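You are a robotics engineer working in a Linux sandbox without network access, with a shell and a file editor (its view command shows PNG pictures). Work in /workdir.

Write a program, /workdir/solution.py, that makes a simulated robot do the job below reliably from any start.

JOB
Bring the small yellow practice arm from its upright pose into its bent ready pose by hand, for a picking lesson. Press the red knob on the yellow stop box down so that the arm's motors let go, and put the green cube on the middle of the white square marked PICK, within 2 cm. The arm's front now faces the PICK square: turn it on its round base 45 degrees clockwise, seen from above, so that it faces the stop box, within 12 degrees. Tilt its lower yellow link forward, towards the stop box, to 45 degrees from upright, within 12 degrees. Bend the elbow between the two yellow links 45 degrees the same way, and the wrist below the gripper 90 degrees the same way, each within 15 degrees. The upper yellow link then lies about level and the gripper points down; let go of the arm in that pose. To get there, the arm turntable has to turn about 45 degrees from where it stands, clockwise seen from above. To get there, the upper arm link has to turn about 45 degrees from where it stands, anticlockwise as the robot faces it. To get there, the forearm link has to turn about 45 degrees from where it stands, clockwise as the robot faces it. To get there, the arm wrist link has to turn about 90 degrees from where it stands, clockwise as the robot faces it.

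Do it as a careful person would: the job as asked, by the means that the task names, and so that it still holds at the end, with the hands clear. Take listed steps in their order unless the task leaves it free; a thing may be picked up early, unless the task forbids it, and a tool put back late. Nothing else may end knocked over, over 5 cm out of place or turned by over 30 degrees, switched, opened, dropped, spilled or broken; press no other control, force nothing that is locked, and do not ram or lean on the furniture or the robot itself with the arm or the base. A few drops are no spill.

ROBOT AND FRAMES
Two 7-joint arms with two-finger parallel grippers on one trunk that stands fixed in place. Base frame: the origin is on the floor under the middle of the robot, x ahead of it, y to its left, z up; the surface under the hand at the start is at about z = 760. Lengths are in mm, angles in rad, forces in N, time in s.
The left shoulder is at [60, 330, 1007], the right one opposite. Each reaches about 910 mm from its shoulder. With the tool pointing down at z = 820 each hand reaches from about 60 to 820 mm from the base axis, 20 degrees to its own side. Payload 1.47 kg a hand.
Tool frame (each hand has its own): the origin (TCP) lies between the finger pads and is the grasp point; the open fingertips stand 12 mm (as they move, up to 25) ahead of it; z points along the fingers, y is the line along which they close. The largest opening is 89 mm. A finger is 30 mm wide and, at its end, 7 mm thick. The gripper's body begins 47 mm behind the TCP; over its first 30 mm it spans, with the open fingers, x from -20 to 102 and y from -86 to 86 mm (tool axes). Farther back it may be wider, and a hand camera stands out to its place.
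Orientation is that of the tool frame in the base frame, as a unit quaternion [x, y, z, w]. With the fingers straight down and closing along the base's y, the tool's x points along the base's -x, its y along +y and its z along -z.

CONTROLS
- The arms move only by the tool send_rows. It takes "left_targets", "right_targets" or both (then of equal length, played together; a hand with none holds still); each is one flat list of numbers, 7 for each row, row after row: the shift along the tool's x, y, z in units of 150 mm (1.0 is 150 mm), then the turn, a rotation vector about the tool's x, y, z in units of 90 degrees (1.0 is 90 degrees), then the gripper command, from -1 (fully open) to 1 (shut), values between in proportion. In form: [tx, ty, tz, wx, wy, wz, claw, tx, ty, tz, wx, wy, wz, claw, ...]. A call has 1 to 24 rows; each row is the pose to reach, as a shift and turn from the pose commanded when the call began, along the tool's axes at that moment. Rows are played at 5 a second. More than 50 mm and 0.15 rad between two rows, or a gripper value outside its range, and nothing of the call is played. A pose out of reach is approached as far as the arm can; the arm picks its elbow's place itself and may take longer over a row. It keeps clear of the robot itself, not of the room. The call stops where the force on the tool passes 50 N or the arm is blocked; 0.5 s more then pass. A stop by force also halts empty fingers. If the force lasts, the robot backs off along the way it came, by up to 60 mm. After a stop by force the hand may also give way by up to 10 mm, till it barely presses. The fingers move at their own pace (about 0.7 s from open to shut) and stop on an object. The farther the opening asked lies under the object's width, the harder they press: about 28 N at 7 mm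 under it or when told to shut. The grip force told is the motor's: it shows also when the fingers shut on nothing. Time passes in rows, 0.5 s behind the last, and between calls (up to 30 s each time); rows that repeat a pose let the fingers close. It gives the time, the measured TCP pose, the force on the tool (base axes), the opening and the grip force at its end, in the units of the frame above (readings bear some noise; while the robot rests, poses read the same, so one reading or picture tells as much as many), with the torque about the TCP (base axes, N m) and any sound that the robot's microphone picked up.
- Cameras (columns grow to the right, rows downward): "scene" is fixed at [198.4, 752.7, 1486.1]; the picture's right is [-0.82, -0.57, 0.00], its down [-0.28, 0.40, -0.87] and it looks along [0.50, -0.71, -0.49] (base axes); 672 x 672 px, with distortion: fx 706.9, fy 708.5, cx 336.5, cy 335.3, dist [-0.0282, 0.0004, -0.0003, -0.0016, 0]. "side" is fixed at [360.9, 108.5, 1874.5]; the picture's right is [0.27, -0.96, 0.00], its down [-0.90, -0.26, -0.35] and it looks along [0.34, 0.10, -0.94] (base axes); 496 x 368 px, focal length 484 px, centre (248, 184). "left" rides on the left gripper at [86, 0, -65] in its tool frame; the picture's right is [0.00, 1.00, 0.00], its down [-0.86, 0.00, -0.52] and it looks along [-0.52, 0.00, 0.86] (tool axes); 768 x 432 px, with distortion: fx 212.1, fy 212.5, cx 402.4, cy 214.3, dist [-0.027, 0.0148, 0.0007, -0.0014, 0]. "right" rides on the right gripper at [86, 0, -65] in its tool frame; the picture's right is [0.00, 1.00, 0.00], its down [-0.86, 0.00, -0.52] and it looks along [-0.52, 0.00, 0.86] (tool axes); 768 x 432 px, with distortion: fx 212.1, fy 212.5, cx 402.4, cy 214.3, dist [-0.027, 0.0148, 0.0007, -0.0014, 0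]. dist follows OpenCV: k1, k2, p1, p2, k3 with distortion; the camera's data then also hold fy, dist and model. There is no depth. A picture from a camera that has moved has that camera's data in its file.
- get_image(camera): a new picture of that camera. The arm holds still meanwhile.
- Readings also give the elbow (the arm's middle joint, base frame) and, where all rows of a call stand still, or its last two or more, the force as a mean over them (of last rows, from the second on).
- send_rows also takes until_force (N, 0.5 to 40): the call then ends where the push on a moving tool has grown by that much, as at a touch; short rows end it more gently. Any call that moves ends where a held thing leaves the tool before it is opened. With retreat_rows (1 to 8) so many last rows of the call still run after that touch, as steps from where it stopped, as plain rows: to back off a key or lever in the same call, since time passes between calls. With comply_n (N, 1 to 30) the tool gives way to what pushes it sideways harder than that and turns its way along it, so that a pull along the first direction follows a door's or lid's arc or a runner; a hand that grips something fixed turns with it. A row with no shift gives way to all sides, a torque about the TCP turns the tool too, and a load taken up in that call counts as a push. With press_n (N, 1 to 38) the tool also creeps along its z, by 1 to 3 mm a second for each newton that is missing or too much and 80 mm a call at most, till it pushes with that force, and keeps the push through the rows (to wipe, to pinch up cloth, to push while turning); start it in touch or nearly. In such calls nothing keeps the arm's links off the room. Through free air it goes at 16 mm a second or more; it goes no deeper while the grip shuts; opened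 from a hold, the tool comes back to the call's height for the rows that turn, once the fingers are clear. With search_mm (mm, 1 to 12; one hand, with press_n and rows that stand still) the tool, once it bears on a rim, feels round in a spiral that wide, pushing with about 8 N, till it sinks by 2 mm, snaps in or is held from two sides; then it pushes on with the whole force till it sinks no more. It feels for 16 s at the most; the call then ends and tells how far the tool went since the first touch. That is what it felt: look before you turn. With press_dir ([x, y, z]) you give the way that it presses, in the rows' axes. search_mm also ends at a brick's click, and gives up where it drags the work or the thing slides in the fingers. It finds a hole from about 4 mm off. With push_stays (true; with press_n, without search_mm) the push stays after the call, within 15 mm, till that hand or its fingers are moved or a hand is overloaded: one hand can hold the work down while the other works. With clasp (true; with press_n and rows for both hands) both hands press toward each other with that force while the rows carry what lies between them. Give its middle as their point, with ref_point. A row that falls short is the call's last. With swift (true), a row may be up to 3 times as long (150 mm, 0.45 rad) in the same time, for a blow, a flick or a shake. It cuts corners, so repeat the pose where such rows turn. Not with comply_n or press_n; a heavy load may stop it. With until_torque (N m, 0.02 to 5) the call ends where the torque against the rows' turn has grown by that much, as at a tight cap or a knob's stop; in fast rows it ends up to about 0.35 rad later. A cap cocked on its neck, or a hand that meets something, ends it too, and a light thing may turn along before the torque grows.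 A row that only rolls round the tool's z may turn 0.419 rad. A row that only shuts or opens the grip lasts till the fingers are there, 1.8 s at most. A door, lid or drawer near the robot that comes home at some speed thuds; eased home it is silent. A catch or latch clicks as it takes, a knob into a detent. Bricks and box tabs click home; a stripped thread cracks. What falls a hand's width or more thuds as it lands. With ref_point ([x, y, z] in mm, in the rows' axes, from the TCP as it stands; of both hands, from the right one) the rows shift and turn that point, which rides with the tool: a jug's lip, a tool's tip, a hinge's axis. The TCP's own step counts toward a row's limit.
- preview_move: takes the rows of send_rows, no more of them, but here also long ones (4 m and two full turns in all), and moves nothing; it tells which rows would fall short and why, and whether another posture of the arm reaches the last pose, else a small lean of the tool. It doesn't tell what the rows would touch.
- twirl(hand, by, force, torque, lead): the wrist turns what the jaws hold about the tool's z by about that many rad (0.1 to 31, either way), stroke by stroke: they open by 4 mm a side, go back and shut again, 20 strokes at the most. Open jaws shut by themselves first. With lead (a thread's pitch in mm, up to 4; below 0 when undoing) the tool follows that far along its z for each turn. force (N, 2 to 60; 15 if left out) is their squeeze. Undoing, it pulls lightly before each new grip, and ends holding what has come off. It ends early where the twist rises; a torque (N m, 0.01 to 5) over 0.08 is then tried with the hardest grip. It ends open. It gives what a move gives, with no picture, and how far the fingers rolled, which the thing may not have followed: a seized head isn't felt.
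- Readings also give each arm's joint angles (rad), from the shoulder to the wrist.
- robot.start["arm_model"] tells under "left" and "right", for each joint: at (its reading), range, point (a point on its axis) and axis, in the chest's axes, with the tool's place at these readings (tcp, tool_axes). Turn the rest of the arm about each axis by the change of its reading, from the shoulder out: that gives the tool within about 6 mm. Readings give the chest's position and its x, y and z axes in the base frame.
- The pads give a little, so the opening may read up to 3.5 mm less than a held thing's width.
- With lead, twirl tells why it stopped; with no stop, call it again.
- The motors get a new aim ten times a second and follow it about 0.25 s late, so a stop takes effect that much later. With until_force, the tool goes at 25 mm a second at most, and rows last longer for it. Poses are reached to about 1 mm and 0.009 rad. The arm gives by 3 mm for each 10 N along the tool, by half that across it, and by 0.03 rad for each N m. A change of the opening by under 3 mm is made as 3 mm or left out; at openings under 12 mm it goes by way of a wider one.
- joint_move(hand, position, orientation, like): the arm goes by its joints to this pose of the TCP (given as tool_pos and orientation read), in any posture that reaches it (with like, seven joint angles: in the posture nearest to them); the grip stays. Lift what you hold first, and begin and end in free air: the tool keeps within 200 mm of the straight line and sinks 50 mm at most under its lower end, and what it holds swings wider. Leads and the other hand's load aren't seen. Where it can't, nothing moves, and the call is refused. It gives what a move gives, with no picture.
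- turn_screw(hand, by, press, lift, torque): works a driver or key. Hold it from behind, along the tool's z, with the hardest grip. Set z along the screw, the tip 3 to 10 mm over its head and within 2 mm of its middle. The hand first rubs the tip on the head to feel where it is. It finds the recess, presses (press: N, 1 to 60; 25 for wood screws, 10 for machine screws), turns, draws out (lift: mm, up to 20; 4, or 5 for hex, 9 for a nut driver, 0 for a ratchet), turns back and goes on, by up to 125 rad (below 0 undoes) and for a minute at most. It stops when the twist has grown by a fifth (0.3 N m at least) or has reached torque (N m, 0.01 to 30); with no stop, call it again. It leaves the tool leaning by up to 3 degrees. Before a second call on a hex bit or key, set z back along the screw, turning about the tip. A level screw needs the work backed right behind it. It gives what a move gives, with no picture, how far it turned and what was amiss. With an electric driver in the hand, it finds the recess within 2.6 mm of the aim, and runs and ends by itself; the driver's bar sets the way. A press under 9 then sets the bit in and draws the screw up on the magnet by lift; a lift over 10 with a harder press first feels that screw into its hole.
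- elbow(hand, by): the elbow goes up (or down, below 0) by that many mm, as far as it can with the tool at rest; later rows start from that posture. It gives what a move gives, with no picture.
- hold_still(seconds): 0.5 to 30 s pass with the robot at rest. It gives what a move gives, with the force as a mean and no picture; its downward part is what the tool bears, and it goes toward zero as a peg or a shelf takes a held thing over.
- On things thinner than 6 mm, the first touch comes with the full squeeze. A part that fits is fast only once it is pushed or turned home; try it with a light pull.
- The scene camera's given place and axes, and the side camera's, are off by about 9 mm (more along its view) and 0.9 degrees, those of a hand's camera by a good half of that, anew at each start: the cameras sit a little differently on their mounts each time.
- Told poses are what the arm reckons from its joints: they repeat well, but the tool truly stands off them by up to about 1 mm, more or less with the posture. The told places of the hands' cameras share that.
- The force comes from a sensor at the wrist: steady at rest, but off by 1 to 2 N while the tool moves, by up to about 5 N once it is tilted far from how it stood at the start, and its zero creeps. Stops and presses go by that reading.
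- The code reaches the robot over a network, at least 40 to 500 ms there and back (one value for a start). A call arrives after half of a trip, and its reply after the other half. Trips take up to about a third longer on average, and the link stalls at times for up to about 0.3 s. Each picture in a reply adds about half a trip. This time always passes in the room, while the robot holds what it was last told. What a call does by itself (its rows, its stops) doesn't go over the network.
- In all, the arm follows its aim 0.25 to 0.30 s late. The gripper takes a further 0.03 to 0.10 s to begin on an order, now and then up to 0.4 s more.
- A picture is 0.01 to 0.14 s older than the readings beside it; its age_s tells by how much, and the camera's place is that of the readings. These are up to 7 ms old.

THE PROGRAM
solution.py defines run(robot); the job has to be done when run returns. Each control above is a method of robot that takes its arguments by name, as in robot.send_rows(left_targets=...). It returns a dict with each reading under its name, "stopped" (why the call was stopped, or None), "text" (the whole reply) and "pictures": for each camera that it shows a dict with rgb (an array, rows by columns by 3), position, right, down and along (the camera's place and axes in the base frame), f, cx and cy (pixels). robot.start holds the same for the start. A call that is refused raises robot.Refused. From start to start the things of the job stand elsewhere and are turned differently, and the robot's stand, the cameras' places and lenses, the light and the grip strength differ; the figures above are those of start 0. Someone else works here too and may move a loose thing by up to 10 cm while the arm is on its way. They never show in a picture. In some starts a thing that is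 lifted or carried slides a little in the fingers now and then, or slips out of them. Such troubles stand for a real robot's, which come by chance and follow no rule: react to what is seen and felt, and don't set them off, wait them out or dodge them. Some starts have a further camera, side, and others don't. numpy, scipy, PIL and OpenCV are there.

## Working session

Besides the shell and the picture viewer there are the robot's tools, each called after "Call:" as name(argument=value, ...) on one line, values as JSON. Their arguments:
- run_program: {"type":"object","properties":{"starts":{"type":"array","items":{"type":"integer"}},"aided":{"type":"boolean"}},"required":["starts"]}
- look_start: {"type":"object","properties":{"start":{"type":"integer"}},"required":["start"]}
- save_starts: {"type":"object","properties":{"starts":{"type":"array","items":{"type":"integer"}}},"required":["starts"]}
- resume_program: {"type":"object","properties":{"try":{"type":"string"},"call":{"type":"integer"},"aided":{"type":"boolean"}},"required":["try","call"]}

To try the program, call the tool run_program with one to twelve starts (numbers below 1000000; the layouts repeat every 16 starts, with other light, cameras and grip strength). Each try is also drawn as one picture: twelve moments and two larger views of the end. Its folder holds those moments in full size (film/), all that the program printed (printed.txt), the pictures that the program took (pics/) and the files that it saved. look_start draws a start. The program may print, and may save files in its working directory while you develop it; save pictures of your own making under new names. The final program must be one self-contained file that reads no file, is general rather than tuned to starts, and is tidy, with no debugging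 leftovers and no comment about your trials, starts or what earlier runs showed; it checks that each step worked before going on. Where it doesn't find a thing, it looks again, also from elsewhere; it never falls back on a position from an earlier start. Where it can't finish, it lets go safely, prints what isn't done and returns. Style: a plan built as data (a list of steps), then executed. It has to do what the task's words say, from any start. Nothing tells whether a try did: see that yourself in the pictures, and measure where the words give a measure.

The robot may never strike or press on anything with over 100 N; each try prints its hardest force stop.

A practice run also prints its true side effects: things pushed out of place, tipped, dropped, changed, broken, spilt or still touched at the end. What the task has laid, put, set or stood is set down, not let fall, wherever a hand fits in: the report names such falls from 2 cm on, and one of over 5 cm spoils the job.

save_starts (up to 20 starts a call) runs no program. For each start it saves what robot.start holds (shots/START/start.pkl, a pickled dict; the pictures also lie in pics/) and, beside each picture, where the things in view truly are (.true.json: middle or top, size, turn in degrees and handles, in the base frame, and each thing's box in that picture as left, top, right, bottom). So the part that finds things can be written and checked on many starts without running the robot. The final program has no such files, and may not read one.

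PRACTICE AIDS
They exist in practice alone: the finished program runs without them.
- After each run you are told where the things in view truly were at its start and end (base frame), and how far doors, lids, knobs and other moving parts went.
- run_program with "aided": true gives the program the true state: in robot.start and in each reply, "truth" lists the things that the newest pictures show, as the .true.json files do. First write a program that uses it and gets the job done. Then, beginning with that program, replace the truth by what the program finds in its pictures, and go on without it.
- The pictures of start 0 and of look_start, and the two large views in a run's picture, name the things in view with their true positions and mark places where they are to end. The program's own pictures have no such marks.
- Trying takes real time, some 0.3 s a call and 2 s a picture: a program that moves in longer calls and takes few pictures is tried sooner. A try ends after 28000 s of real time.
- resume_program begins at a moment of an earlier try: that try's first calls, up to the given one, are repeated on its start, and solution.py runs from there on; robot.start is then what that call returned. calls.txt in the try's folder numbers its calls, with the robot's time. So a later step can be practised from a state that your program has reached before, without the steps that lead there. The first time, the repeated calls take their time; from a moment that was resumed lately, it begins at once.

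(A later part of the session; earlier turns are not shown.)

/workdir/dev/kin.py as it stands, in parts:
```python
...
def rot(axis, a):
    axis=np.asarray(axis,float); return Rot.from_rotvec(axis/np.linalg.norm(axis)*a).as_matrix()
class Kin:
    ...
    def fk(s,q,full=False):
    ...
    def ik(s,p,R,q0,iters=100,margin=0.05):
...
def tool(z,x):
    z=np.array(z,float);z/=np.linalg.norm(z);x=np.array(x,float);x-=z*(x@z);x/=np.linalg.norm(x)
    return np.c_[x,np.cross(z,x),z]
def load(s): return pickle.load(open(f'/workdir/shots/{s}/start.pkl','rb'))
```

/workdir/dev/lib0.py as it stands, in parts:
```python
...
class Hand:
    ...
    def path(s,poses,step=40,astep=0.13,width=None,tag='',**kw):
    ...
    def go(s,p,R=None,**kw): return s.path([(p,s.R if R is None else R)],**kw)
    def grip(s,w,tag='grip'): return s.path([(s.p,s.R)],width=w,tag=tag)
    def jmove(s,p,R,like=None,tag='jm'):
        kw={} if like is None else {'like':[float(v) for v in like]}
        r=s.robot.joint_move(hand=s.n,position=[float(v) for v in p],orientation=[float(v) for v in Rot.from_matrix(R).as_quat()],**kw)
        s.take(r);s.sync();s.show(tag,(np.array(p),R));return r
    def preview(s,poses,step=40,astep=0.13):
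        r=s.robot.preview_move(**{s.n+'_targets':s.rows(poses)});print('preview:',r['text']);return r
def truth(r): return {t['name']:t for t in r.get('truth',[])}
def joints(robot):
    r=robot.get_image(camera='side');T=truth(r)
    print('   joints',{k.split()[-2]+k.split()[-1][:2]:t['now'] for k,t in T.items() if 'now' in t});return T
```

View /workdir/runs/002_start0/film.png

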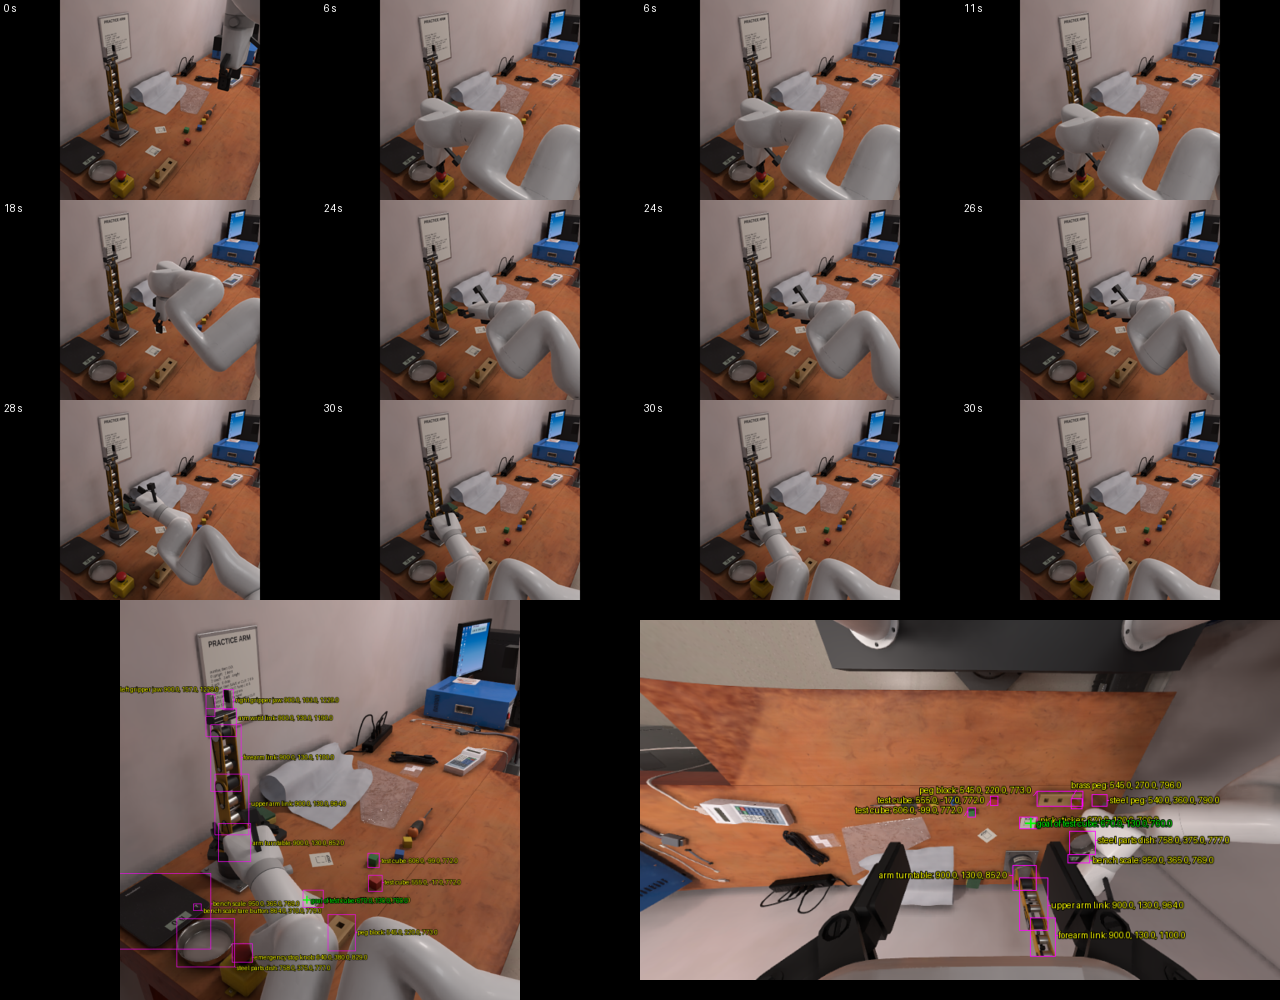

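```bash
cd /workdir/runs/002_start0 && python3 -c "
import cv2,numpy as np
I=[cv2.imread(f'pics/{n}_left.png') for n in ('002','017','022','025','028')]
I.append(cv2.resize(cv2.imread('pics/029_scene.png')[150:528,:],(768,432)))
cv2.imwrite('/workdir/view/a.png',np.vstack([np.hstack(I[:2]),np.hstack(I[2:4]),np.hstack(I[4:])]))
"; grep -i -n "sound\|click" printed.txt
```

```text
(no output)
```

View /workdir/view/a.png

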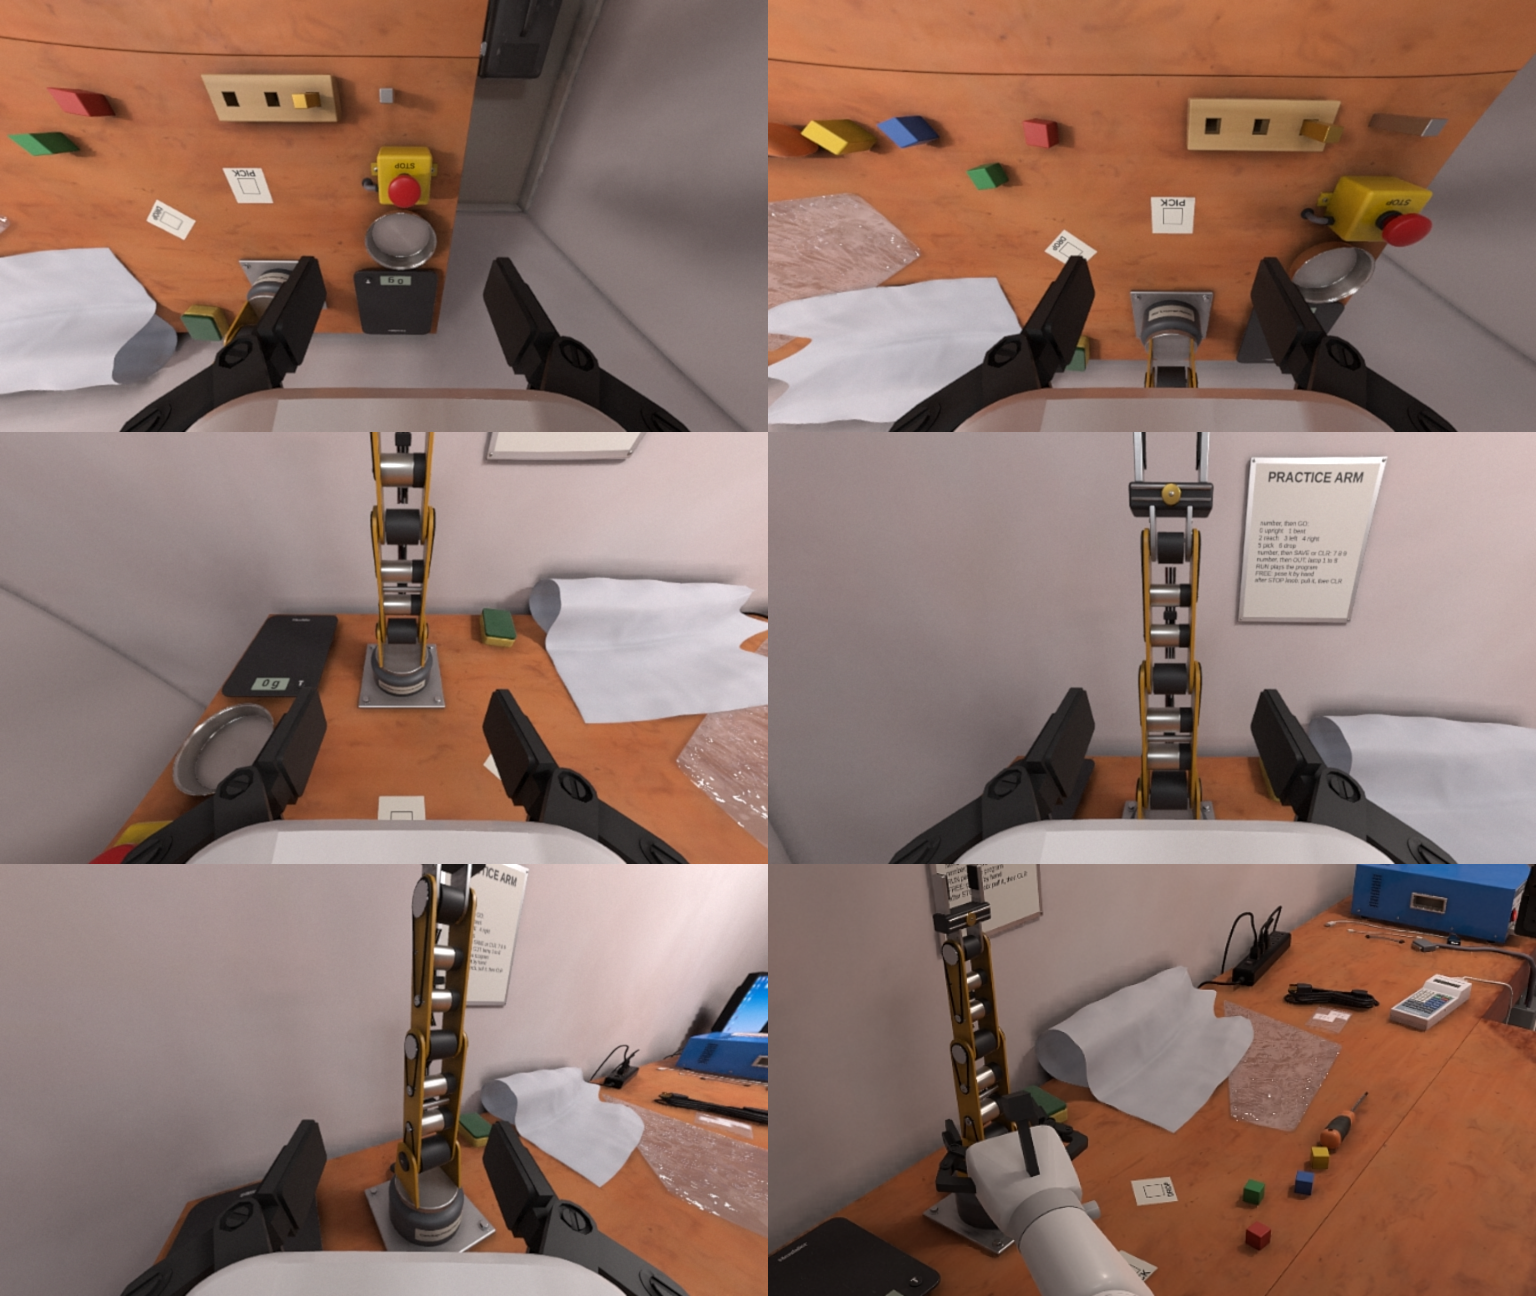

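```bash
cd /workdir/dev && cat > cam.py <<'EOF'
import numpy as np, cv2, json
class Cam:
    def __init__(s,d,rgb=None):
        s.o=np.array(d['position'],float);R=np.array([d['right'],d['down'],d['along']],float)
        u,_,v=np.linalg.svd(R);s.R=u@v
        s.K=np.array([[d['f'],0,d['cx']],[0,d.get('fy',d['f']),d['cy']],[0,0,1.]]);s.dist=np.array(d.get('dist',np.zeros(5)),float)
        s.rgb=d.get('rgb') if rgb is None else rgb
    def proj(s,P):
        P=np.asarray(P,float).reshape(-1,3);X=(P-s.o)@s.R.T
        return cv2.projectPoints(X,np.zeros(3),np.zeros(3),s.K,s.dist)[0].reshape(-1,2)
    def ray(s,uv):
        n=cv2.undistortPoints(np.asarray(uv,float).reshape(-1,1,2),s.K,s.dist).reshape(-1,2)
        return np.c_[n,np.ones(len(n))]@s.R
    def plane(s,uv,p0,n):
        r=s.ray(uv);n=np.array(n,float);return s.o+r*(((np.array(p0)-s.o)@n)/(r@n))[:,None]
    def ortho(s,p0,u,v,w,h,res):
        a,b=np.meshgrid(np.arange(w)*res,np.arange(h)*res)
        P=np.array(p0)+a[...,None]*np.array(u)+b[...,None]*np.array(v)
        uv=s.proj(P).reshape(h,w,2).astype(np.float32)
        return cv2.remap(s.rgb,uv[...,0],uv[...,1],cv2.INTER_CUBIC)
def pic(path): return Cam(json.load(open(path+'.json')),cv2.imread(path+'.png')[:,:,::-1].copy())
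def save(name,rgb): cv2.imwrite('/workdir/view/'+name+'.png',rgb[:,:,::-1])
EOF
python3 -c "
from cam import *
np.set_printoptions(precision=1,suppress=True)
r='/workdir/runs/002_start0/pics/'
def grid(im,x0,z0,res,sx):
    im=np.clip(255*(im/255.)**0.7,0,255).astype(np.uint8)
    for z in range(760,1290,20):
        y=int((z0-z)/res);cv2.line(im,(0,y),(12,y),(0,255,0),1);cv2.putText(im,str(z),(12,y+4),0,0.35,(0,0,255))
    for x in range(-60,61,10):
        c=int((x+x0)/res)
        for y in range(0,im.shape[0],6): im[y,min(c,im.shape[1]-1)]=(0,255,255) if x%20==0 else (0,0,255)
    return im
c=pic(r+'025_left');a=grid(c.ortho([900,200,1290],[0,-1,0],[0,0,-1],350,1325,0.4),70,1290,0.4,1)
c=pic(r+'022_left');b=grid(c.ortho([900,200,1290],[0,-1,0],[0,0,-1],350,1325,0.4),70,1290,0.4,1)
c=pic('/workdir/shots/4/pics/000_scene');d=grid(c.ortho([970,-20+27,1290],[-1,0,0],[0,0,-1],350,1325,0.4),70,1290,0.4,1)
c=pic('/workdir/shots/7/pics/000_scene');e=grid(c.ortho([830,-20-27,1290],[1,0,0],[0,0,-1],350,1325,0.4),70,1290,0.4,1)
save('a',np.hstack([a,b,d,e]))
c=pic(r+'002_left');print('wall/floor',c.plane([[600,20],[525,208]],[0,0,0],[0,0,1]),'table edge',c.plane([[478,70],[437,330]],[0,0,760],[0,0,1]))
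"

```

```text
wall/floor [[ 315.9 1132.     0. ]
 [1135.  1092.7    0. ]] table edge [[ 514.9  470.9  760. ]
 [1063.2  466.8  760. ]]
```

View /workdir/view/a.png

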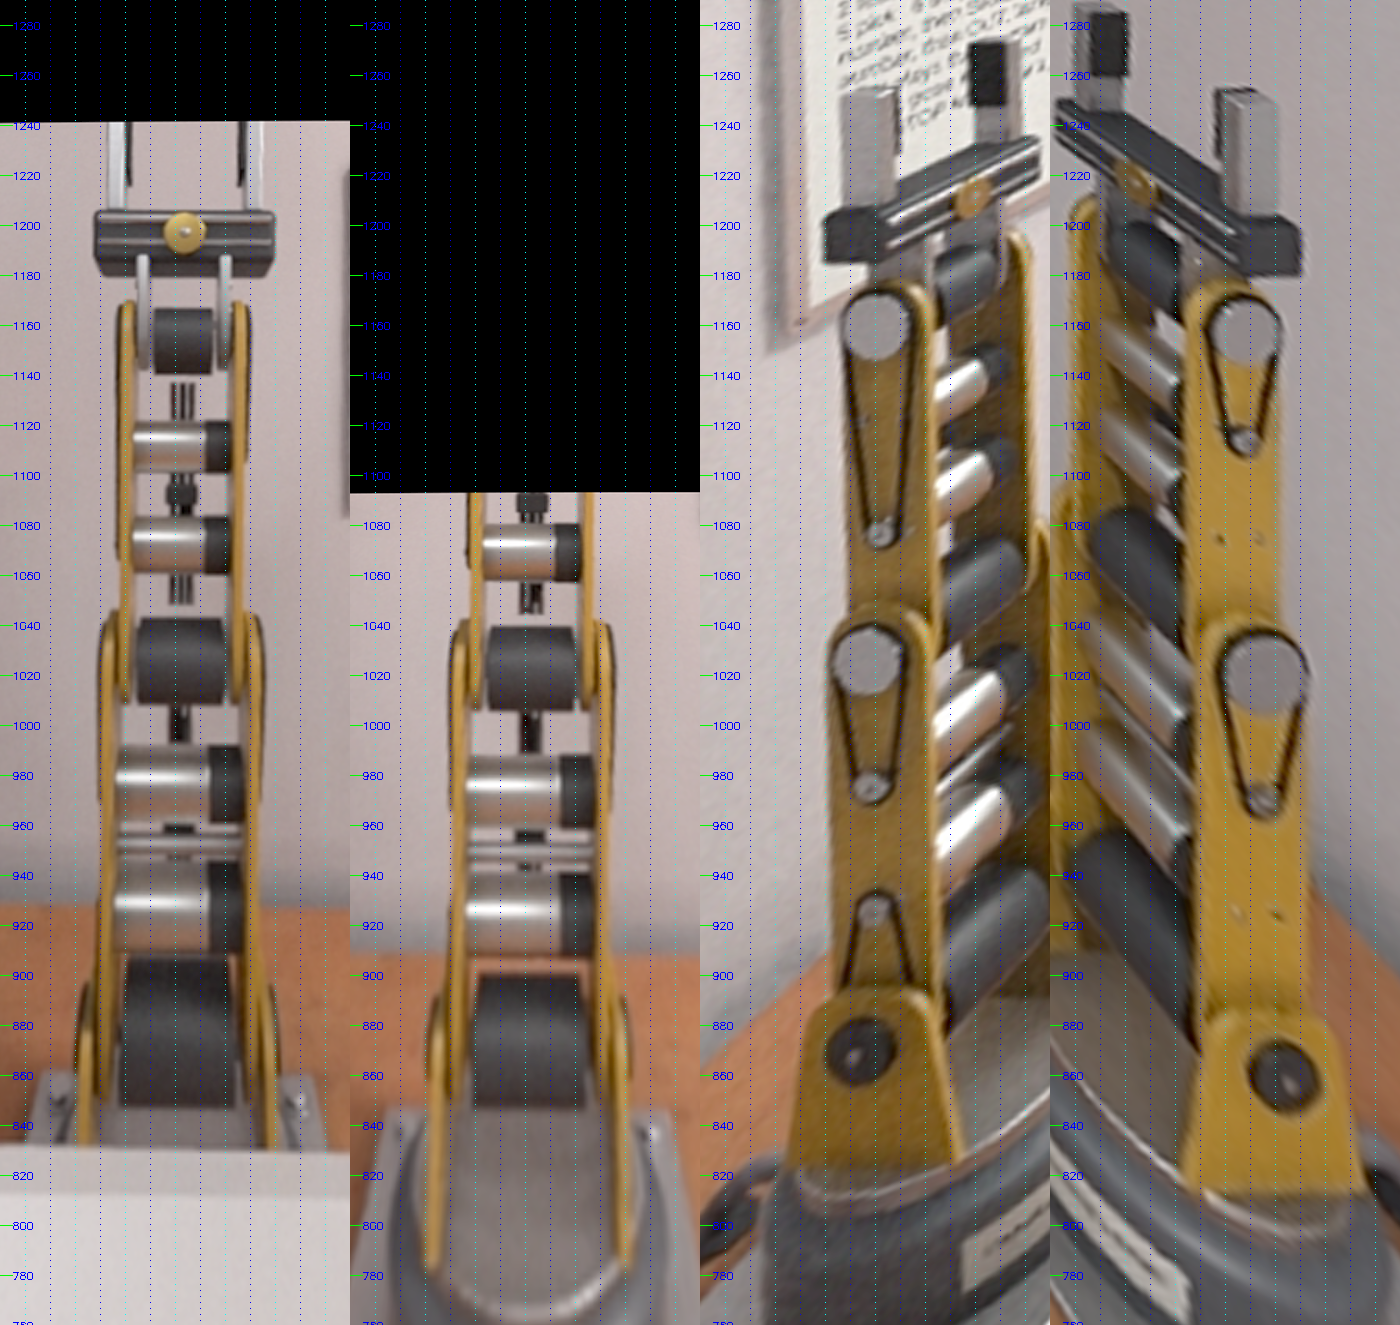

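```bash
cd /workdir/dev && cat > post.py <<'EOF'
from kin import *
np.set_printoptions(precision=2,suppress=True,linewidth=170)
d=load(0);k=Kin(d,'left')
rad=np.radians
def grip_pose(A,turn,tilt,r,depth,pitch,camup):
    f=rot([0,0,1],rad(turn))@np.array([-1.,0,0]);u=np.array([0,0,1.])
    l=np.cos(rad(tilt))*u+np.sin(rad(tilt))*f;n=np.cos(rad(tilt))*f-np.sin(rad(tilt))*u
    p=np.array([A[0],A[1],875.])+r*l+depth*n
    z=-np.cos(rad(pitch))*f-np.sin(rad(pitch))*u
    return p,tool(z,u if camup else -u)
if __name__=='__main__':
  for y in (130,-20):
   for camup in (0,):
    for pitch in (0,10,17):
     for seed in ([0.3,1.2,0,0.9,0,-0.5,0],[0.3,1.2,0,0.9,2.5,0.5,0],[0.3,1.2,0,0.9,-2.5,0.5,0],[0.3,1.2,0,0.9,1.2,-0.5,2],[0.3,1.2,0,0.9,-1.2,-0.5,-2]):
        q=seed;out=[]
        for turn,tilt in [(0,0),(-10,0),(-20,0),(-30,0),(-45,0),(-45,10),(-45,25),(-45,45)]:
            p,R=grip_pose((900,y),turn,tilt,125,15,pitch*(1-tilt/45),camup)
            q,e=k.ik(p,R,q,300);_,_,P,_=k.fk(q,True);out.append((q.copy(),e,P[4].copy(),P[3].copy()))
        print(y,pitch,'err',np.array([o[1] for o in out]).round(1),'q0',out[0][0],'qe',out[-1][0],'wz',out[-1][2][2].round(),'q4min',min(o[0][3] for o in out).round(2))
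EOF
python3 post.py
```

```text
130 0 err [  0.    0.    0.    0.  141.6 121.   85.6  37.7] q0 [ 0.85  1.64 -1.71  1.25 -0.15 -0.4  -1.29] qe [-0.14  1.82 -3.    0.43  1.37 -0.96 -1.35] wz 969.0 q4min 0.43
130 0 err [ 0.   9.   0.   0.  39.5 47.1 27.5  8.3] q0 [-0.41  1.78  1.8   1.25  3.    0.81 -1.77] qe [-0.16  1.78  2.99  0.34  1.62 -0.9  -1.4 ] wz 966.0 q4min 0.34
130 0 err [0.  0.  0.2 0.  0.  0.  0.  0. ] q0 [ 0.39  0.9  -0.2   1.13 -2.54  0.48 -0.39] qe [ 0.79  2.01 -1.83  1.54 -2.71  1.43  1.79] wz 936.0 q4min 1.12
130 0 err [0. 0. 0. 0. 0. 0. 0. 0.] q0 [ 0.32  1.26  0.2   0.85  0.6  -0.71  2.45] qe [-0.75  2.01  1.78  1.44 -1.14  0.22  2.26] wz 905.0 q4min 0.85
130 0 err [ 0.   0.   0.   0.  38.8 51.8 28.9  8.5] q0 [ 0.73  1.34 -0.9   1.1   0.65 -0.48 -2.82] qe [-0.23  1.45  0.34  0.6  -1.56 -0.89 -2.15] wz 913.0 q4min 0.52
130 10 err [ 0.   0.   0.   2.6 75.6 54.9 29.2  8.5] q0 [ 0.8   1.36 -1.46  1.13 -0.71 -0.36 -1.12] qe [-0.23  1.45  0.34  0.59 -1.56 -0.89 -2.15] wz 914.0 q4min 0.39
130 10 err [0. 0. 0. 0. 0. 0. 0. 0.] q0 [ 0.57  1.34 -0.79  0.42  2.7  -0.29  1.24] qe [ 0.21  0.83 -0.32  1.48  2.27  1.14  0.79] wz 1006.0 q4min 0.42
130 10 err [ 0.   0.   0.   2.6 75.6 54.9 29.2  8.5] q0 [ 0.36  0.91 -0.22  1.02 -2.21  0.23 -0.7 ] qe [-0.23  1.45  0.34  0.59 -1.56 -0.89 -2.15] wz 914.0 q4min 0.39
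130 10 err [0. 0. 0. 0. 0. 0. 0. 0.] q0 [ 0.38  1.15  0.11  0.86  1.01 -0.52  2.17] qe [-0.78  1.87  1.64  1.49 -0.79  0.1   2.05] wz 917.0 q4min 0.86
130 10 err [ 0.   0.   0.   2.6 75.6 54.9 29.2  8.5] q0 [ 0.75  1.19 -0.89  1.24  0.27 -0.33 -2.54] qe [-0.23  1.45  0.34  0.59 -1.56 -0.89 -2.15] wz 914.0 q4min 0.39
130 17 err [ 0.   0.   0.  15.  84.5 59.9 30.1  8.6] q0 [ 0.46  0.96 -0.52  1.   -1.56  0.01 -1.14] qe [-0.22  1.47  0.33  0.54 -1.57 -0.89 -2.11] wz 916.0 q4min 0.41
130 17 err [ 9.4  0.   0.  15.1 73.7 53.6 27.8  8. ] q0 [ 0.39  1.21  0.19  0.54  1.68 -0.45  1.4 ] qe [-0.2   1.9   2.92  0.62  1.56 -0.88 -1.21] wz 979.0 q4min 0.31
130 17 err [ 0.   0.   0.  15.  84.6 60.  30.1  8.6] q0 [ 0.33  0.92 -0.23  1.01 -1.74  0.12 -1.17] qe [-0.22  1.47  0.33  0.54 -1.57 -0.89 -2.11] wz 916.0 q4min 0.41
130 17 err [ 9.7  0.   0.  15.  74.3 53.9 27.9  8. ] q0 [ 0.39  1.21  0.18  0.55  1.68 -0.45  1.4 ] qe [-0.2   1.9   2.92  0.62  1.56 -0.88 -1.21] wz 980.0 q4min 0.31
130 17 err [  0.    0.    0.    0.  132.1 131.3 141.5 170.9] q0 [ 0.69  1.07 -0.8   1.25 -0.05 -0.21 -2.38] qe [-0.69  2.01  2.    1.44 -1.46  0.38 -3.  ] wz 975.0 q4min 0.97
-20 0 err [  0.    0.    0.  176.1 191.9 227.9 338.9 296.5] q0 [ 0.79  1.51 -1.46  0.71 -0.41  0.09 -1.29] qe [-3.   -1.27 -2.56  1.27 -1.08 -0.82  3.  ] wz 863.0 q4min 0.48
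-20 0 err [0. 0. 0. 0. 0. 0. 0. 0.] q0 [ 0.09  1.66  1.75  0.73  3.    0.81 -1.64] qe [-0.26  1.08  0.85  1.25  1.98  0.44  0.32] wz 1025.0 q4min 0.27
-20 0 err [  0.    0.    0.  118.5 224.8 178.8 141.6 121.4] q0 [ 0.46  1.23 -0.02  0.6  -2.05  0.52 -1.02] qe [-0.38  1.98  1.81  1.2  -1.57  0.06 -3.  ] wz 885.0 q4min 0.4
-20 0 err [226.2 144.6  34.1   0.    0.    0.    0.    0. ] q0 [ 0.61  1.88 -2.57  0.58  1.57  0.35  3.  ] qe [-0.42  1.54  1.58  1.21  1.4  -0.02  0.2 ] wz 1027.0 q4min 0.06
-20 0 err [  0.    0.    0.  118.5 224.8 178.8 141.6 121.4] q0 [ 0.75  1.74 -1.92  0.65  0.81  0.15 -2.01] qe [-0.38  1.98  1.81  1.2  -1.57  0.06 -3.  ] wz 885.0 q4min 0.4
-20 10 err [  0.    0.    0.    0.  158.5 125.8 108.3 121.4] q0 [ 0.64  1.29 -0.76  0.62 -0.85  0.22 -1.52] qe [-0.38  1.98  1.81  1.2  -1.57  0.06 -3.  ] wz 885.0 q4min 0.5
-20 10 err [160.5  43.3   0.    0.    0.    0.    0.    0. ] q0 [ 0.7   1.77 -2.22  0.56  1.57  0.41  3.  ] qe [ 0.73  1.02 -0.76  1.39  2.67  1.06  0.94] wz 998.0 q4min 0.42
-20 10 err [  0.    0.    0.    0.  158.5 125.8 108.3 121.4] q0 [ 0.41  1.24  0.11  0.56 -1.73  0.46 -1.42] qe [-0.38  1.98  1.81  1.2  -1.57  0.06 -3.  ] wz 885.0 q4min 0.37
-20 10 err [160.5  43.3   0.    0.    0.    0.    0.    0. ] q0 [ 0.7   1.77 -2.22  0.56  1.57  0.41  3.  ] qe [ 0.73  1.02 -0.76  1.39  2.67  1.06  0.94] wz 998.0 q4min 0.42
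-20 10 err [  0.    0.    0.    0.  158.5 125.8 108.3 121.4] q0 [ 0.79  1.5  -1.33  0.69  0.37  0.14 -2.16] qe [-0.38  1.98  1.81  1.2  -1.57  0.06 -3.  ] wz 885.0 q4min 0.57
-20 17 err [  0.    0.    0.    0.  137.1 103.4  90.9 121.4] q0 [ 0.49  1.26 -0.2   0.52 -1.06  0.39 -1.79] qe [-0.38  1.98  1.81  1.2  -1.57  0.06 -3.  ] wz 885.0 q4min 0.5
-20 17 err [139.4  27.9   0.    0.    0.    0.    0.    0. ] q0 [ 0.69  1.69 -2.11  0.5   1.57  0.51  3.  ] qe [ 0.81  1.1  -0.9   1.4   2.75  1.1   1.02] wz 993.0 q4min 0.5
-20 17 err [  0.    0.    0.    0.  137.1 103.4  90.9 121.4] q0 [ 0.39  1.28  0.23  0.48 -1.49  0.5  -1.76] qe [-0.38  1.98  1.81  1.2  -1.57  0.06 -3.  ] wz 885.0 q4min 0.48
-20 17 err [139.4  27.9   0.    0.    0.    0.    0.    0. ] q0 [ 0.69  1.69 -2.11  0.5   1.57  0.51  3.  ] qe [ 0.81  1.1  -0.9   1.4   2.75  1.1   1.02] wz 993.0 q4min 0.5
-20 17 err [  0.    0.    0.    0.  137.1 103.4  90.9 121.4] q0 [ 0.7   1.34 -0.93  0.64 -0.04  0.23 -2.14] qe [-0.38  1.98  1.81  1.2  -1.57  0.06 -3.  ] wz 885.0 q4min 0.5
```

```bash
cd /workdir/dev && cat > aik.py <<'EOF'
def unit(v):
    v=np.asarray(v,float); return v/np.linalg.norm(v)
def rot(axis,a):
    x,y,z=unit(axis);K=np.array([[0,-z,y],[z,0,-x],[-y,x,0]]);return np.eye(3)+np.sin(a)*K+(1-np.cos(a))*K@K
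def ang(axis,a,b):
    return np.arctan2(axis@np.cross(a,b),a@b-(a@axis)*(b@axis))
def wrap(a): return (a+np.pi)%(2*np.pi)-np.pi
class Kin:
    def __init__(s,start,hand):
        m=start['arm_model'][hand]
        C=np.array(start['chest axes']).T; c=np.array(start['chest position'])
        s.rng=np.array(m['range'])
        s.pt=np.array(m['point'])@C.T+c; s.ax=np.array([unit(C@a) for a in m['axis']])
        s.tcp=C@np.array(m['tcp'])+c; s.R=Rot.from_matrix(C@np.array(m['tool_axes']).T).as_matrix()
        s.tcp,s.R,s.pt,s.ax=s.fk(-np.array(m['at']))
        S,E,W=s.pt[0],s.pt[3],s.pt[4]
        s.l1=np.linalg.norm(E-S);s.l2=np.linalg.norm(W-E);s.qs=ang(s.ax[3],W-E,E-S)
    def fk(s,q):
        R=np.eye(3); t=np.zeros(3); P=[];A=[]
        for i in range(7):
            P.append(R@s.pt[i]+t); A.append(R@s.ax[i])
            Ri=rot(s.ax[i],q[i])
            t=t+R@(s.pt[i]-Ri@s.pt[i]); R=R@Ri
        return R@s.tcp+t,R@s.R,np.array(P),np.array(A)
    def aik(s,p,R,q7):
        ax,pt=s.ax,s.pt;S=pt[0]
        R7=R@s.R.T;R6=R7@rot(ax[6],-q7)
        W=p+R7@(pt[6]-s.tcp)+R6@(pt[5]-pt[6]);d=np.linalg.norm(W-S)
        c=(d*d-s.l1**2-s.l2**2)/(2*s.l1*s.l2)
        if abs(c)>1: return []
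        q4=s.qs+np.arccos(c);R4=rot(ax[3],q4)
        n=(W-S)/d;n0=unit(pt[3]-S+R4@(pt[4]-pt[3]))
        cr=np.cross(n0,n);B=rot(cr,np.arctan2(np.linalg.norm(cr),n0@n))
        a5=B@R4@ax[4];a6=R6@ax[5]
        k=(a5@n)*(a6@n);a=a5@a6-k;b=np.cross(n,a5)@a6;h=np.hypot(a,b)
        if h<abs(k): return []
        out=[]
        for sg in (1,-1):
            Rs=rot(n,np.arctan2(b,a)+sg*np.arccos(-k/h))@B
            up=Rs@ax[2];q2=np.arccos(np.clip(up@ax[2],-1,1))
            for q2 in (q2,-q2):
                q1=ang(ax[0],rot(ax[1],q2)@ax[2],up);R2=rot(ax[0],q1)@rot(ax[1],q2)
                q3=ang(ax[2],ax[3],R2.T@Rs@ax[3]);Rw=(Rs@R4).T@R6
                q5=ang(ax[4],ax[5],Rw@ax[5]);q6=ang(ax[5],ax[4],rot(ax[4],-q5)@Rw@ax[4])
                q=np.array([q1,q2,q3,q4,q5,q6,q7])
                if np.all(q>s.rng[:,0])and np.all(q<s.rng[:,1]): out.append(q)
        return out
EOF
cat > post2.py <<'EOF'
exec(open('lib0.py').read());exec(open('aik.py').read())
d=pickle.load(open('/workdir/shots/0/start.pkl','rb'));k=Kin(d,'left')
def grip_pose(A,turn,tilt,r,depth,pitch,camup):
    f=rot([0,0,1],rad(turn))@np.array([-1.,0,0]);u=np.array([0,0,1.])
    l=np.cos(rad(tilt))*u+np.sin(rad(tilt))*f;n=np.cos(rad(tilt))*f-np.sin(rad(tilt))*u
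    p=np.array([A[0],A[1],875.])+r*l+depth*n
    z=-np.cos(rad(pitch))*f-np.sin(rad(pitch))*u
    return p,tool(z,u if camup else -u)
if __name__=='__main__':
  for y,turn,tilt,pitch in [(130,0,0,10),(130,-45,0,10),(130,-45,45,0),(-20,0,0,10),(-20,-22,0,10),(-20,-45,0,10),(-20,-45,45,0)]:
    p,R=grip_pose((900,y),turn,tilt,125,20,pitch,0);print('--',y,turn,tilt,pitch)
    for q7 in np.arange(-3,3.01,0.5):
        for q in k.aik(p,R,q7):
            pp,RR,P,_=k.fk(q)
            if q[1]>0 and P[3][2]>1000: print(q,'elbow',P[3].round(),'wrist',P[4].round(),'e',np.linalg.norm(pp-p).round(1))
EOF
python3 post2.py
```

```text
-- 130 0 0 10
[ 0.7   1.13 -0.68  1.22  0.56 -0.37 -3.  ] elbow [ 298.  173. 1094.] wrist [624. 141. 969.] e 0.0
[ 0.77  1.18 -0.91  1.28  0.23 -0.35 -2.5 ] elbow [ 292.  163. 1090.] wrist [626. 176. 983.] e 0.0
[ 0.81  1.24 -1.12  1.29 -0.12 -0.34 -2.  ] elbow [ 290.  156. 1082.] wrist [ 631.  199. 1012.] e 0.0
[ 0.83  1.31 -1.33  1.24 -0.46 -0.36 -1.5 ] elbow [ 291.  154. 1071.] wrist [ 638.  206. 1048.] e 0.1
[-0.39  1.27  1.27  1.24 -2.68  0.76 -1.5 ] elbow [ 342.  393. 1079.] wrist [ 638.  206. 1048.] e 0.0
[ 0.82  1.4  -1.54  1.15 -0.76 -0.4  -1.  ] elbow [ 296.  155. 1055.] wrist [ 644.  194. 1083.] e 0.1
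[-0.01  0.9   0.43  1.15 -2.38  0.46 -1.  ] elbow [ 320.  309. 1152.] wrist [ 644.  194. 1083.] e 0.0
[ 0.76  1.54 -1.85  1.01 -0.94 -0.49 -0.5 ] elbow [ 306.  164. 1031.] wrist [ 649.  166. 1109.] e 0.1
[ 0.51  0.95 -0.51  1.01 -2.2   0.14 -0.5 ] elbow [ 303.  222. 1141.] wrist [ 649.  166. 1109.] e 0.0
[ 0.61  1.7  -2.39  0.85 -0.87 -0.65  0.  ] elbow [ 322.  189. 1006.] wrist [ 650.  130. 1118.] e 0.1
[ 0.68  1.14 -0.98  0.85 -2.28 -0.07  0.  ] elbow [ 304.  189. 1102.] wrist [ 650.  130. 1118.] e 0.0
[ 0.68  1.25 -1.1   0.69 -2.62 -0.17  0.5 ] elbow [ 311.  186. 1077.] wrist [ 649.   94. 1109.] e 0.0
[ 0.18  1.61  2.14  0.61  0.03 -0.83  1.  ] elbow [ 341.  234. 1024.] wrist [ 644.   66. 1083.] e 0.0
[ 0.12  1.38  1.22  0.7   0.56 -0.78  1.5 ] elbow [ 343.  245. 1044.] wrist [ 638.   54. 1048.] e 0.0
[ 0.72  1.3  -0.94  0.7   2.58 -0.16  1.5 ] elbow [ 307.  170. 1056.] wrist [ 638.   54. 1048.] e 0.0
[ 0.26  1.17  0.44  0.86  0.89 -0.63  2.  ] elbow [ 333.  233. 1077.] wrist [ 631.   61. 1012.] e 0.0
[ 0.82  1.36 -1.11  0.86  2.26 -0.06  2.  ] elbow [ 293.  148. 1045.] wrist [ 631.   61. 1012.] e 0.0
[ 0.49  1.1  -0.17  1.03  0.93 -0.48  2.5 ] elbow [ 315.  203. 1094.] wrist [626.  85. 983.] e 0.0
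[ 0.64  1.11 -0.53  1.16  0.73 -0.39  3.  ] elbow [ 302.  181. 1096.] wrist [624. 119. 969.] e 0.0
-- 130 -45 0 10
[-0.42  1.26  1.2   1.13  0.48  0.17  1.5 ] elbow [ 340.  401. 1078.] wrist [ 661.  262. 1048.] e 0.0
[ 0.66  1.32 -1.3   1.13  2.66  1.18  1.5 ] elbow [ 317.  192. 1067.] wrist [ 661.  262. 1048.] e 0.0
[-0.48  1.44  1.39  1.15 -0.26  0.15  2.  ] elbow [ 343.  418. 1035.] wrist [ 661.  271. 1012.] e 0.0
-- 130 -45 45 0
[-0.8   1.58  1.54  1.53  0.56  0.06  1.  ] elbow [ 302.  504. 1002.] wrist [608. 332. 990.] e 0.0
[ 0.58  1.03 -0.87  1.53  2.58  1.37  1.  ] elbow [ 307.  217. 1130.] wrist [608. 332. 990.] e 0.0
-- -20 0 0 10
[ 0.82  1.42 -1.22  0.79  0.09  0.09 -2.  ] elbow [ 296.  149. 1032.] wrist [ 631.   49. 1012.] e 0.1
[ 0.71  1.27 -0.87  0.72 -0.77  0.17 -1.5 ] elbow [ 307.  172. 1060.] wrist [ 638.   56. 1048.] e 0.0
[ 0.17  1.28  0.9   0.72 -2.37  0.71 -1.5 ] elbow [ 339.  240. 1059.] wrist [ 638.   56. 1048.] e 0.0
-- -20 -22 0 10
[ 0.42  1.23 -0.11  0.82 -0.04 -0.3  -3.  ] elbow [ 330.  214. 1056.] wrist [648.  93. 969.] e 0.0
[ 0.45  1.25 -0.35  0.77 -0.34 -0.3  -2.5 ] elbow [ 332.  217. 1052.] wrist [663. 125. 983.] e 0.0
[ 0.45  1.29 -0.54  0.64 -0.66 -0.28 -2.  ] elbow [ 337.  227. 1043.] wrist [ 677.  145. 1012.] e 0.0
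[-0.01  1.5   1.37  0.64 -2.48  0.26 -2.  ] elbow [ 354.  282. 1018.] wrist [ 677.  145. 1012.] e 0.0
[ 0.4   1.31  0.41  0.58  0.79 -0.26  2.  ] elbow [ 325.  196. 1037.] wrist [ 625.   17. 1012.] e 0.0
[ 0.77  1.47 -1.24  0.58  2.36  0.18  2.  ] elbow [ 306.  162. 1019.] wrist [ 625.   16. 1012.] e 0.0
[ 0.37  1.25  0.27  0.75  0.41 -0.3   2.5 ] elbow [ 329.  209. 1050.] wrist [629.  40. 983.] e 0.0
[ 0.4   1.23  0.03  0.81  0.12 -0.3   3.  ] elbow [ 330.  213. 1055.] wrist [640.  74. 969.] e 0.0
-- -20 -45 0 10
[0.08 1.28 0.88 0.72 0.76 0.16 1.5 ] elbow [ 346.  266. 1060.] wrist [ 661.  112. 1048.] e 0.0
[ 0.62  1.28 -0.9   0.72  2.38  0.7   1.5 ] elbow [ 320.  194. 1060.] wrist [ 661.  112. 1048.] e 0.0
[-0.03  1.42  1.22  0.79 -0.08  0.08  2.  ] elbow [ 354.  290. 1033.] wrist [ 661.  121. 1012.] e 0.0
-- -20 -45 45 0
[0.03 0.9  0.31 1.32 2.23 0.71 0.5 ] elbow [ 320.  306. 1150.] wrist [ 627.  201. 1016.] e 0.0
[ 0.81  1.09 -0.88  1.42  2.74  1.11  1.  ] elbow [ 280.  160. 1114.] wrist [608. 182. 990.] e 0.0
```

```bash
cd /workdir/dev && cat > e2.py <<'EOF'
def grip_pose(A,turn,tilt,r,depth,pitch,camup,back=0):
    f=rot([0,0,1],rad(turn))@np.array([-1.,0,0]);u=np.array([0,0,1.])
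    l=np.cos(rad(tilt))*u+np.sin(rad(tilt))*f;n=np.cos(rad(tilt))*f-np.sin(rad(tilt))*u
    p=np.array([A[0],A[1],875.])+r*l+depth*n
    z=-np.cos(rad(pitch))*f-np.sin(rad(pitch))*u
    return p-back*z,tool(z,u if camup else -u)
def allq(k,p,R): return [q for q7 in np.arange(-3,3.01,0.05) for q in k.aik(p,R,q7)]
def nearest(k,p,R,q0,w=np.ones(7)): return min(allq(k,p,R),key=lambda q:np.sum(w*(q-q0)**2))
def press(robot,L,T):
    k=np.array(T['emergency stop knob']['handles'][0])
    D=tool([0,0,-1],[-1,0,0])
    L.go(k+[0,0,60],D,width=0,tag='near')
    L.go(k+[0,0,12],step=5,until_force=20,tag='press')
    L.go(k+[-50,-50,200],tag='up',width=89)
def run(robot):
    T=truth(robot.start);A=np.array(T['arm turntable']['pivot'])
    L=Hand(robot,'left');K=Kin(robot.start,'left')
    press(robot,L,T)
    g=grip_pose(A,0,0,115,18,10,1);pre=grip_pose(A,0,0,115,18,10,1,90)
    qg=nearest(K,*g,np.array([0.5,1.2,-0.5,0.9,-0.3,-0.2,0.9]));qp=nearest(K,*pre,qg);print(qg,qp)
    L.jmove(*pre,like=qp);robot.get_image(camera='left')
    L.preview([g]+[grip_pose(A,t,0,115,18,10,1) for t in range(-5,-46,-5)])
    L.go(*g,step=20,tag='in');L.grip(0);robot.get_image(camera='left')
    for t in range(-5,-46,-5):
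        r=L.path([grip_pose(A,t,0,115,18,10,1)],astep=0.03,tag=f'turn{t}')
        if t%15==0: joints(robot)
        if 'short' in r['text']: print(r['text'].split('\n')[-1])
    L.grip(89);joints(robot)
    L.path([grip_pose(A,-45,0,115,18,10,1,90)],step=20,tag='out');robot.get_image(camera='left')
    g=grip_pose(A,-45,0,125,18,0,0);pre=grip_pose(A,-45,0,125,18,0,0,110)
    qg=nearest(K,*g,np.array([0.6,1.2,-0.9,0.9,2.4,0.7,1.5]));qp=nearest(K,*pre,qg);print(qg,qp)
    L.jmove(*pre,like=qp);robot.get_image(camera='left')
    L.preview([g]+[grip_pose(A,-45,t,125,18,0,0) for t in range(5,46,5)])
    L.go(*g,step=20,tag='in');L.grip(0);robot.get_image(camera='left')
    for t in range(5,46,5):
        r=L.path([grip_pose(A,-45,t,125,18,0,0)],step=4,tag=f'tilt{t}')
        if t%15==0: joints(robot)
        if r['stopped']: break
    robot.get_image(camera='scene')
    L.grip(89);joints(robot)
    robot.hold_still(seconds=5);joints(robot)
EOF
cat lib0.py aik.py e2.py > ../solution.py
```

```text
(no output)
```

Call:
run_program(starts=[4], aided=true)

```text
start 4: the program ran to its end; ended at 60 s after 48 calls; force stops 1, the hardest at 50 N; side effects: none; picture: runs/003_start4/film.png
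truly, at the start (base frame, mm): emergency stop knob middle [640.0, 230.0, 836.0], slid to 0.0 (shut 0.0, open 7.0); test cube middle [368.0, -192.0, 772.0], turned -85.0 degrees; pick sticker top [670.0, -20.0, 760.0], turned -90.0 degrees; arm turntable middle [900.0, -20.0, 852.0], turned to 0.0 degrees (shut 0.0, open 90.0); upper arm link middle [900.0, -20.0, 964.0], turned to -0.0 degrees (shut 0.0, open 85.0); forearm link middle [900.0, -20.0, 1100.0], turned to -0.0 degrees (shut 0.0, open 120.0); arm wrist link middle [900.0, -20.0, 1190.0], turned to -0.0 degrees (shut 0.0, open 90.0)
truly, at the end (base frame, mm): emergency stop knob middle [640.0, 230.0, 829.0], slid to 7.0 (shut 0.0, open 7.0); test cube middle [368.0, -192.0, 772.0], turned -85.0 degrees; pick sticker top [670.0, -20.0, 760.0], turned -90.0 degrees; arm turntable middle [900.0, -20.0, 852.0], turned to -43.8 degrees (shut 0.0, open 90.0); upper arm link middle [861.0, 18.0, 945.0], turned to 38.0 degrees (shut 0.0, open 85.0); forearm link middle [800.0, 76.0, 1053.0], turned to 0.1 degrees (shut 0.0, open 120.0); arm wrist link middle [760.0, 114.0, 1123.0], turned to 0.1 degrees (shut 0.0, open 90.0); bench scale tare button middle [864.0, 160.0, 779.0], slid to -0.0 (shut 0.0, open 2.0); left gripper jaw middle [761.0, 150.0, 1154.0], slid to 0.0 (shut 0.0, open 21.0); right gripper jaw middle [724.0, 111.0, 1154.0], slid to 0.0 (shut 0.0, open 21.0); steel parts dish middle [758.0, 225.0, 777.0], turned -90.0 degrees; bench scale middle [950.0, 215.0, 769.0], turned -90.0 degrees; brass peg middle [545.0, 120.0, 796.0], turned -90.0 degrees; peg block middle [545.0, 70.0, 773.0], turned -90.0 degrees; steel peg middle [540.0, 210.0, 790.0], turned -90.0 degrees; sponge middle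 [1020.0, -240.0, 776.0]
truly, parts that move: emergency stop knob slides from 0 (shut) to 7 (open) mm: 0 at the start, 0 to 7 on the way, 7 at the end; arm turntable turns from 0 (shut) to 90 (open) degrees: 0 at the start, -43.8 to 0 on the way, -43.8 at the end; upper arm link turns from 0 (shut) to 85 (open) degrees: -0 at the start, -0.5 to 38 on the way, 38 at the end; forearm link turns from 0 (shut) to 120 (open) degrees: -0 at the start, -0 to 0.1 on the way, 0.1 at the end; arm wrist link turns from 0 (shut) to 90 (open) degrees: -0 at the start, -0 to 0.1 on the way, 0.1 at the end; bench scale tare button slides from 0 (shut) to 2 (open) mm: -0 at the start, -0 to -0 on the way, -0 at the end; left gripper jaw slides from 0 (shut) to 21 (open) mm: 0 at the start, 0 to 0 on the way, 0 at the end; right gripper jaw slides from 0 (shut) to 21 (open) mm: 0 at the start, 0 to 0 on the way, 0 at the end
4] [-0.44 -0.43  0.9 ] F=[15.4 -2.4  3.3] T=[ 0.11 -0.03 -0.23] w=58.9 gf=27.4 q=[ 0.58  1.19 -0.64  0.85  2.57  0.74  1.08] stop=None
[tilt10] t=43.4 p=[875.    5.  997.1] err [ 2.88 -2.88  2.12] [-0.58 -0.55  0.83] F=[14.6 -2.2  4.1] T=[ 0.05 -0.05 -0.24] w=58.9 gf=27.9 q=[ 0.62  1.15 -0.67  0.95  2.6   0.8   1.06] stop=None
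[tilt15] t=44.7 p=[866.9  12.8 995. ] err [ 2.07 -2.37  3.92] [-0.67 -0.77  0.8 ] F=[13.7 -1.9  5.6] T=[-0.01 -0.08 -0.3 ] w=58.9 gf=27.9 q=[ 0.63  1.1  -0.66  1.05  2.61  0.84  1.01] stop=None
   joints {'stopkn': 7.0, 'armtu': -43.6, 'armli': 11.7, 'forearmli': 0.0, 'wristli': 0.0, 'gripperja': 0.0, 'tarebu': -0.0}
[tilt20] t=46.0 p=[860.5  18.8 992.3] err [ 2.69 -3.39  5.99] [-0.73 -0.92  0.8 ] F=[12.7 -1.7  7.8] T=[-0.02 -0.09 -0.25] w=58.9 gf=27.9 q=[ 0.64  1.06 -0.66  1.12  2.62  0.88  0.98] stop=None
[tilt25] t=47.3 p=[853.5  25.5 988.9] err [ 2.39 -3.39  8.22] [-0.81 -0.89  0.72] F=[10.6 -1.5  9. ] T=[-0.11 -0.08 -0.15] w=58.9 gf=27.8 q=[ 0.65  1.03 -0.65  1.19  2.62  0.91  0.96] stop=None
[tilt30] t=48.5 p=[846.7  31.9 984.2] err [ 1.92 -3.32  9.95] [-0.94 -1.01  0.65] F=[ 8.9 -1.  10.7] T=[-0.13 -0.1  -0.19] w=58.9 gf=27.7 q=[ 0.66  1.01 -0.65  1.25  2.62  0.94  0.93] stop=None
   joints {'stopkn': 7.0, 'armtu': -43.6, 'armli': 24.6, 'forearmli': 0.0, 'wristli': 0.0, 'gripperja': 0.0, 'tarebu': -0.0}
[tilt35] t=49.9 p=[840.6  38.2 978.9] err [ 1.72 -2.92 11.83] [-1.08 -1.13  0.72] F=[ 6.8 -0.1 12.6] T=[-0.14 -0.02 -0.15] w=58.9 gf=27.9 q=[ 0.66  0.98 -0.64  1.3   2.63  0.97  0.9 ] stop=None
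[tilt40] t=51.1 p=[834.3  44.  972.2] err [ 0.87 -2.57 13.01] [-1.11 -1.21  0.54] F=[ 4.6  1.2 13.8] T=[-0.17 -0.09 -0.25] w=58.9 gf=28.2 q=[ 0.68  0.98 -0.66  1.35  2.64  1.01  0.89] stop=None
[tilt45] t=52.4 p=[829.   49.2 965. ] err [ 0.5  -2.3  14.34] [-1.18 -1.36  0.54] F=[ 1.7  2.  15.4] T=[-0.18 -0.06 -0.21] w=58.9 gf=26.9 q=[ 0.68  0.97 -0.66  1.39  2.65  1.04  0.87] stop=None
   joints {'stopkn': 7.0, 'armtu': -43.8, 'armli': 37.9, 'forearmli': 0.1, 'wristli': 0.1, 'tarebu': -0.0, 'gripperja': 0.0}
[grip] t=54.4 p=[828.9  49.3 964.9] err [ 0.4  -2.2  14.24] [-1.18 -1.36  0.54] F=[2.1 2.9 2.5] T=[ 0.28  0.22 -0.51] w=88.9 gf=0.2 q=[ 0.67  0.96 -0.65  1.4   2.64  1.03  0.86] stop=None
   joints {'stopkn': 7.0, 'armtu': -43.8, 'armli': 38.0, 'forearmli': 0.1, 'wristli': 0.1, 'tarebu': -0.0, 'gripperja': 0.0}
   joints {'stopkn': 7.0, 'armtu': -43.8, 'armli': 38.0, 'forearmli': 0.1, 'wristli': 0.1, 'tarebu': -0.0, 'gripperja': 0.0}
```

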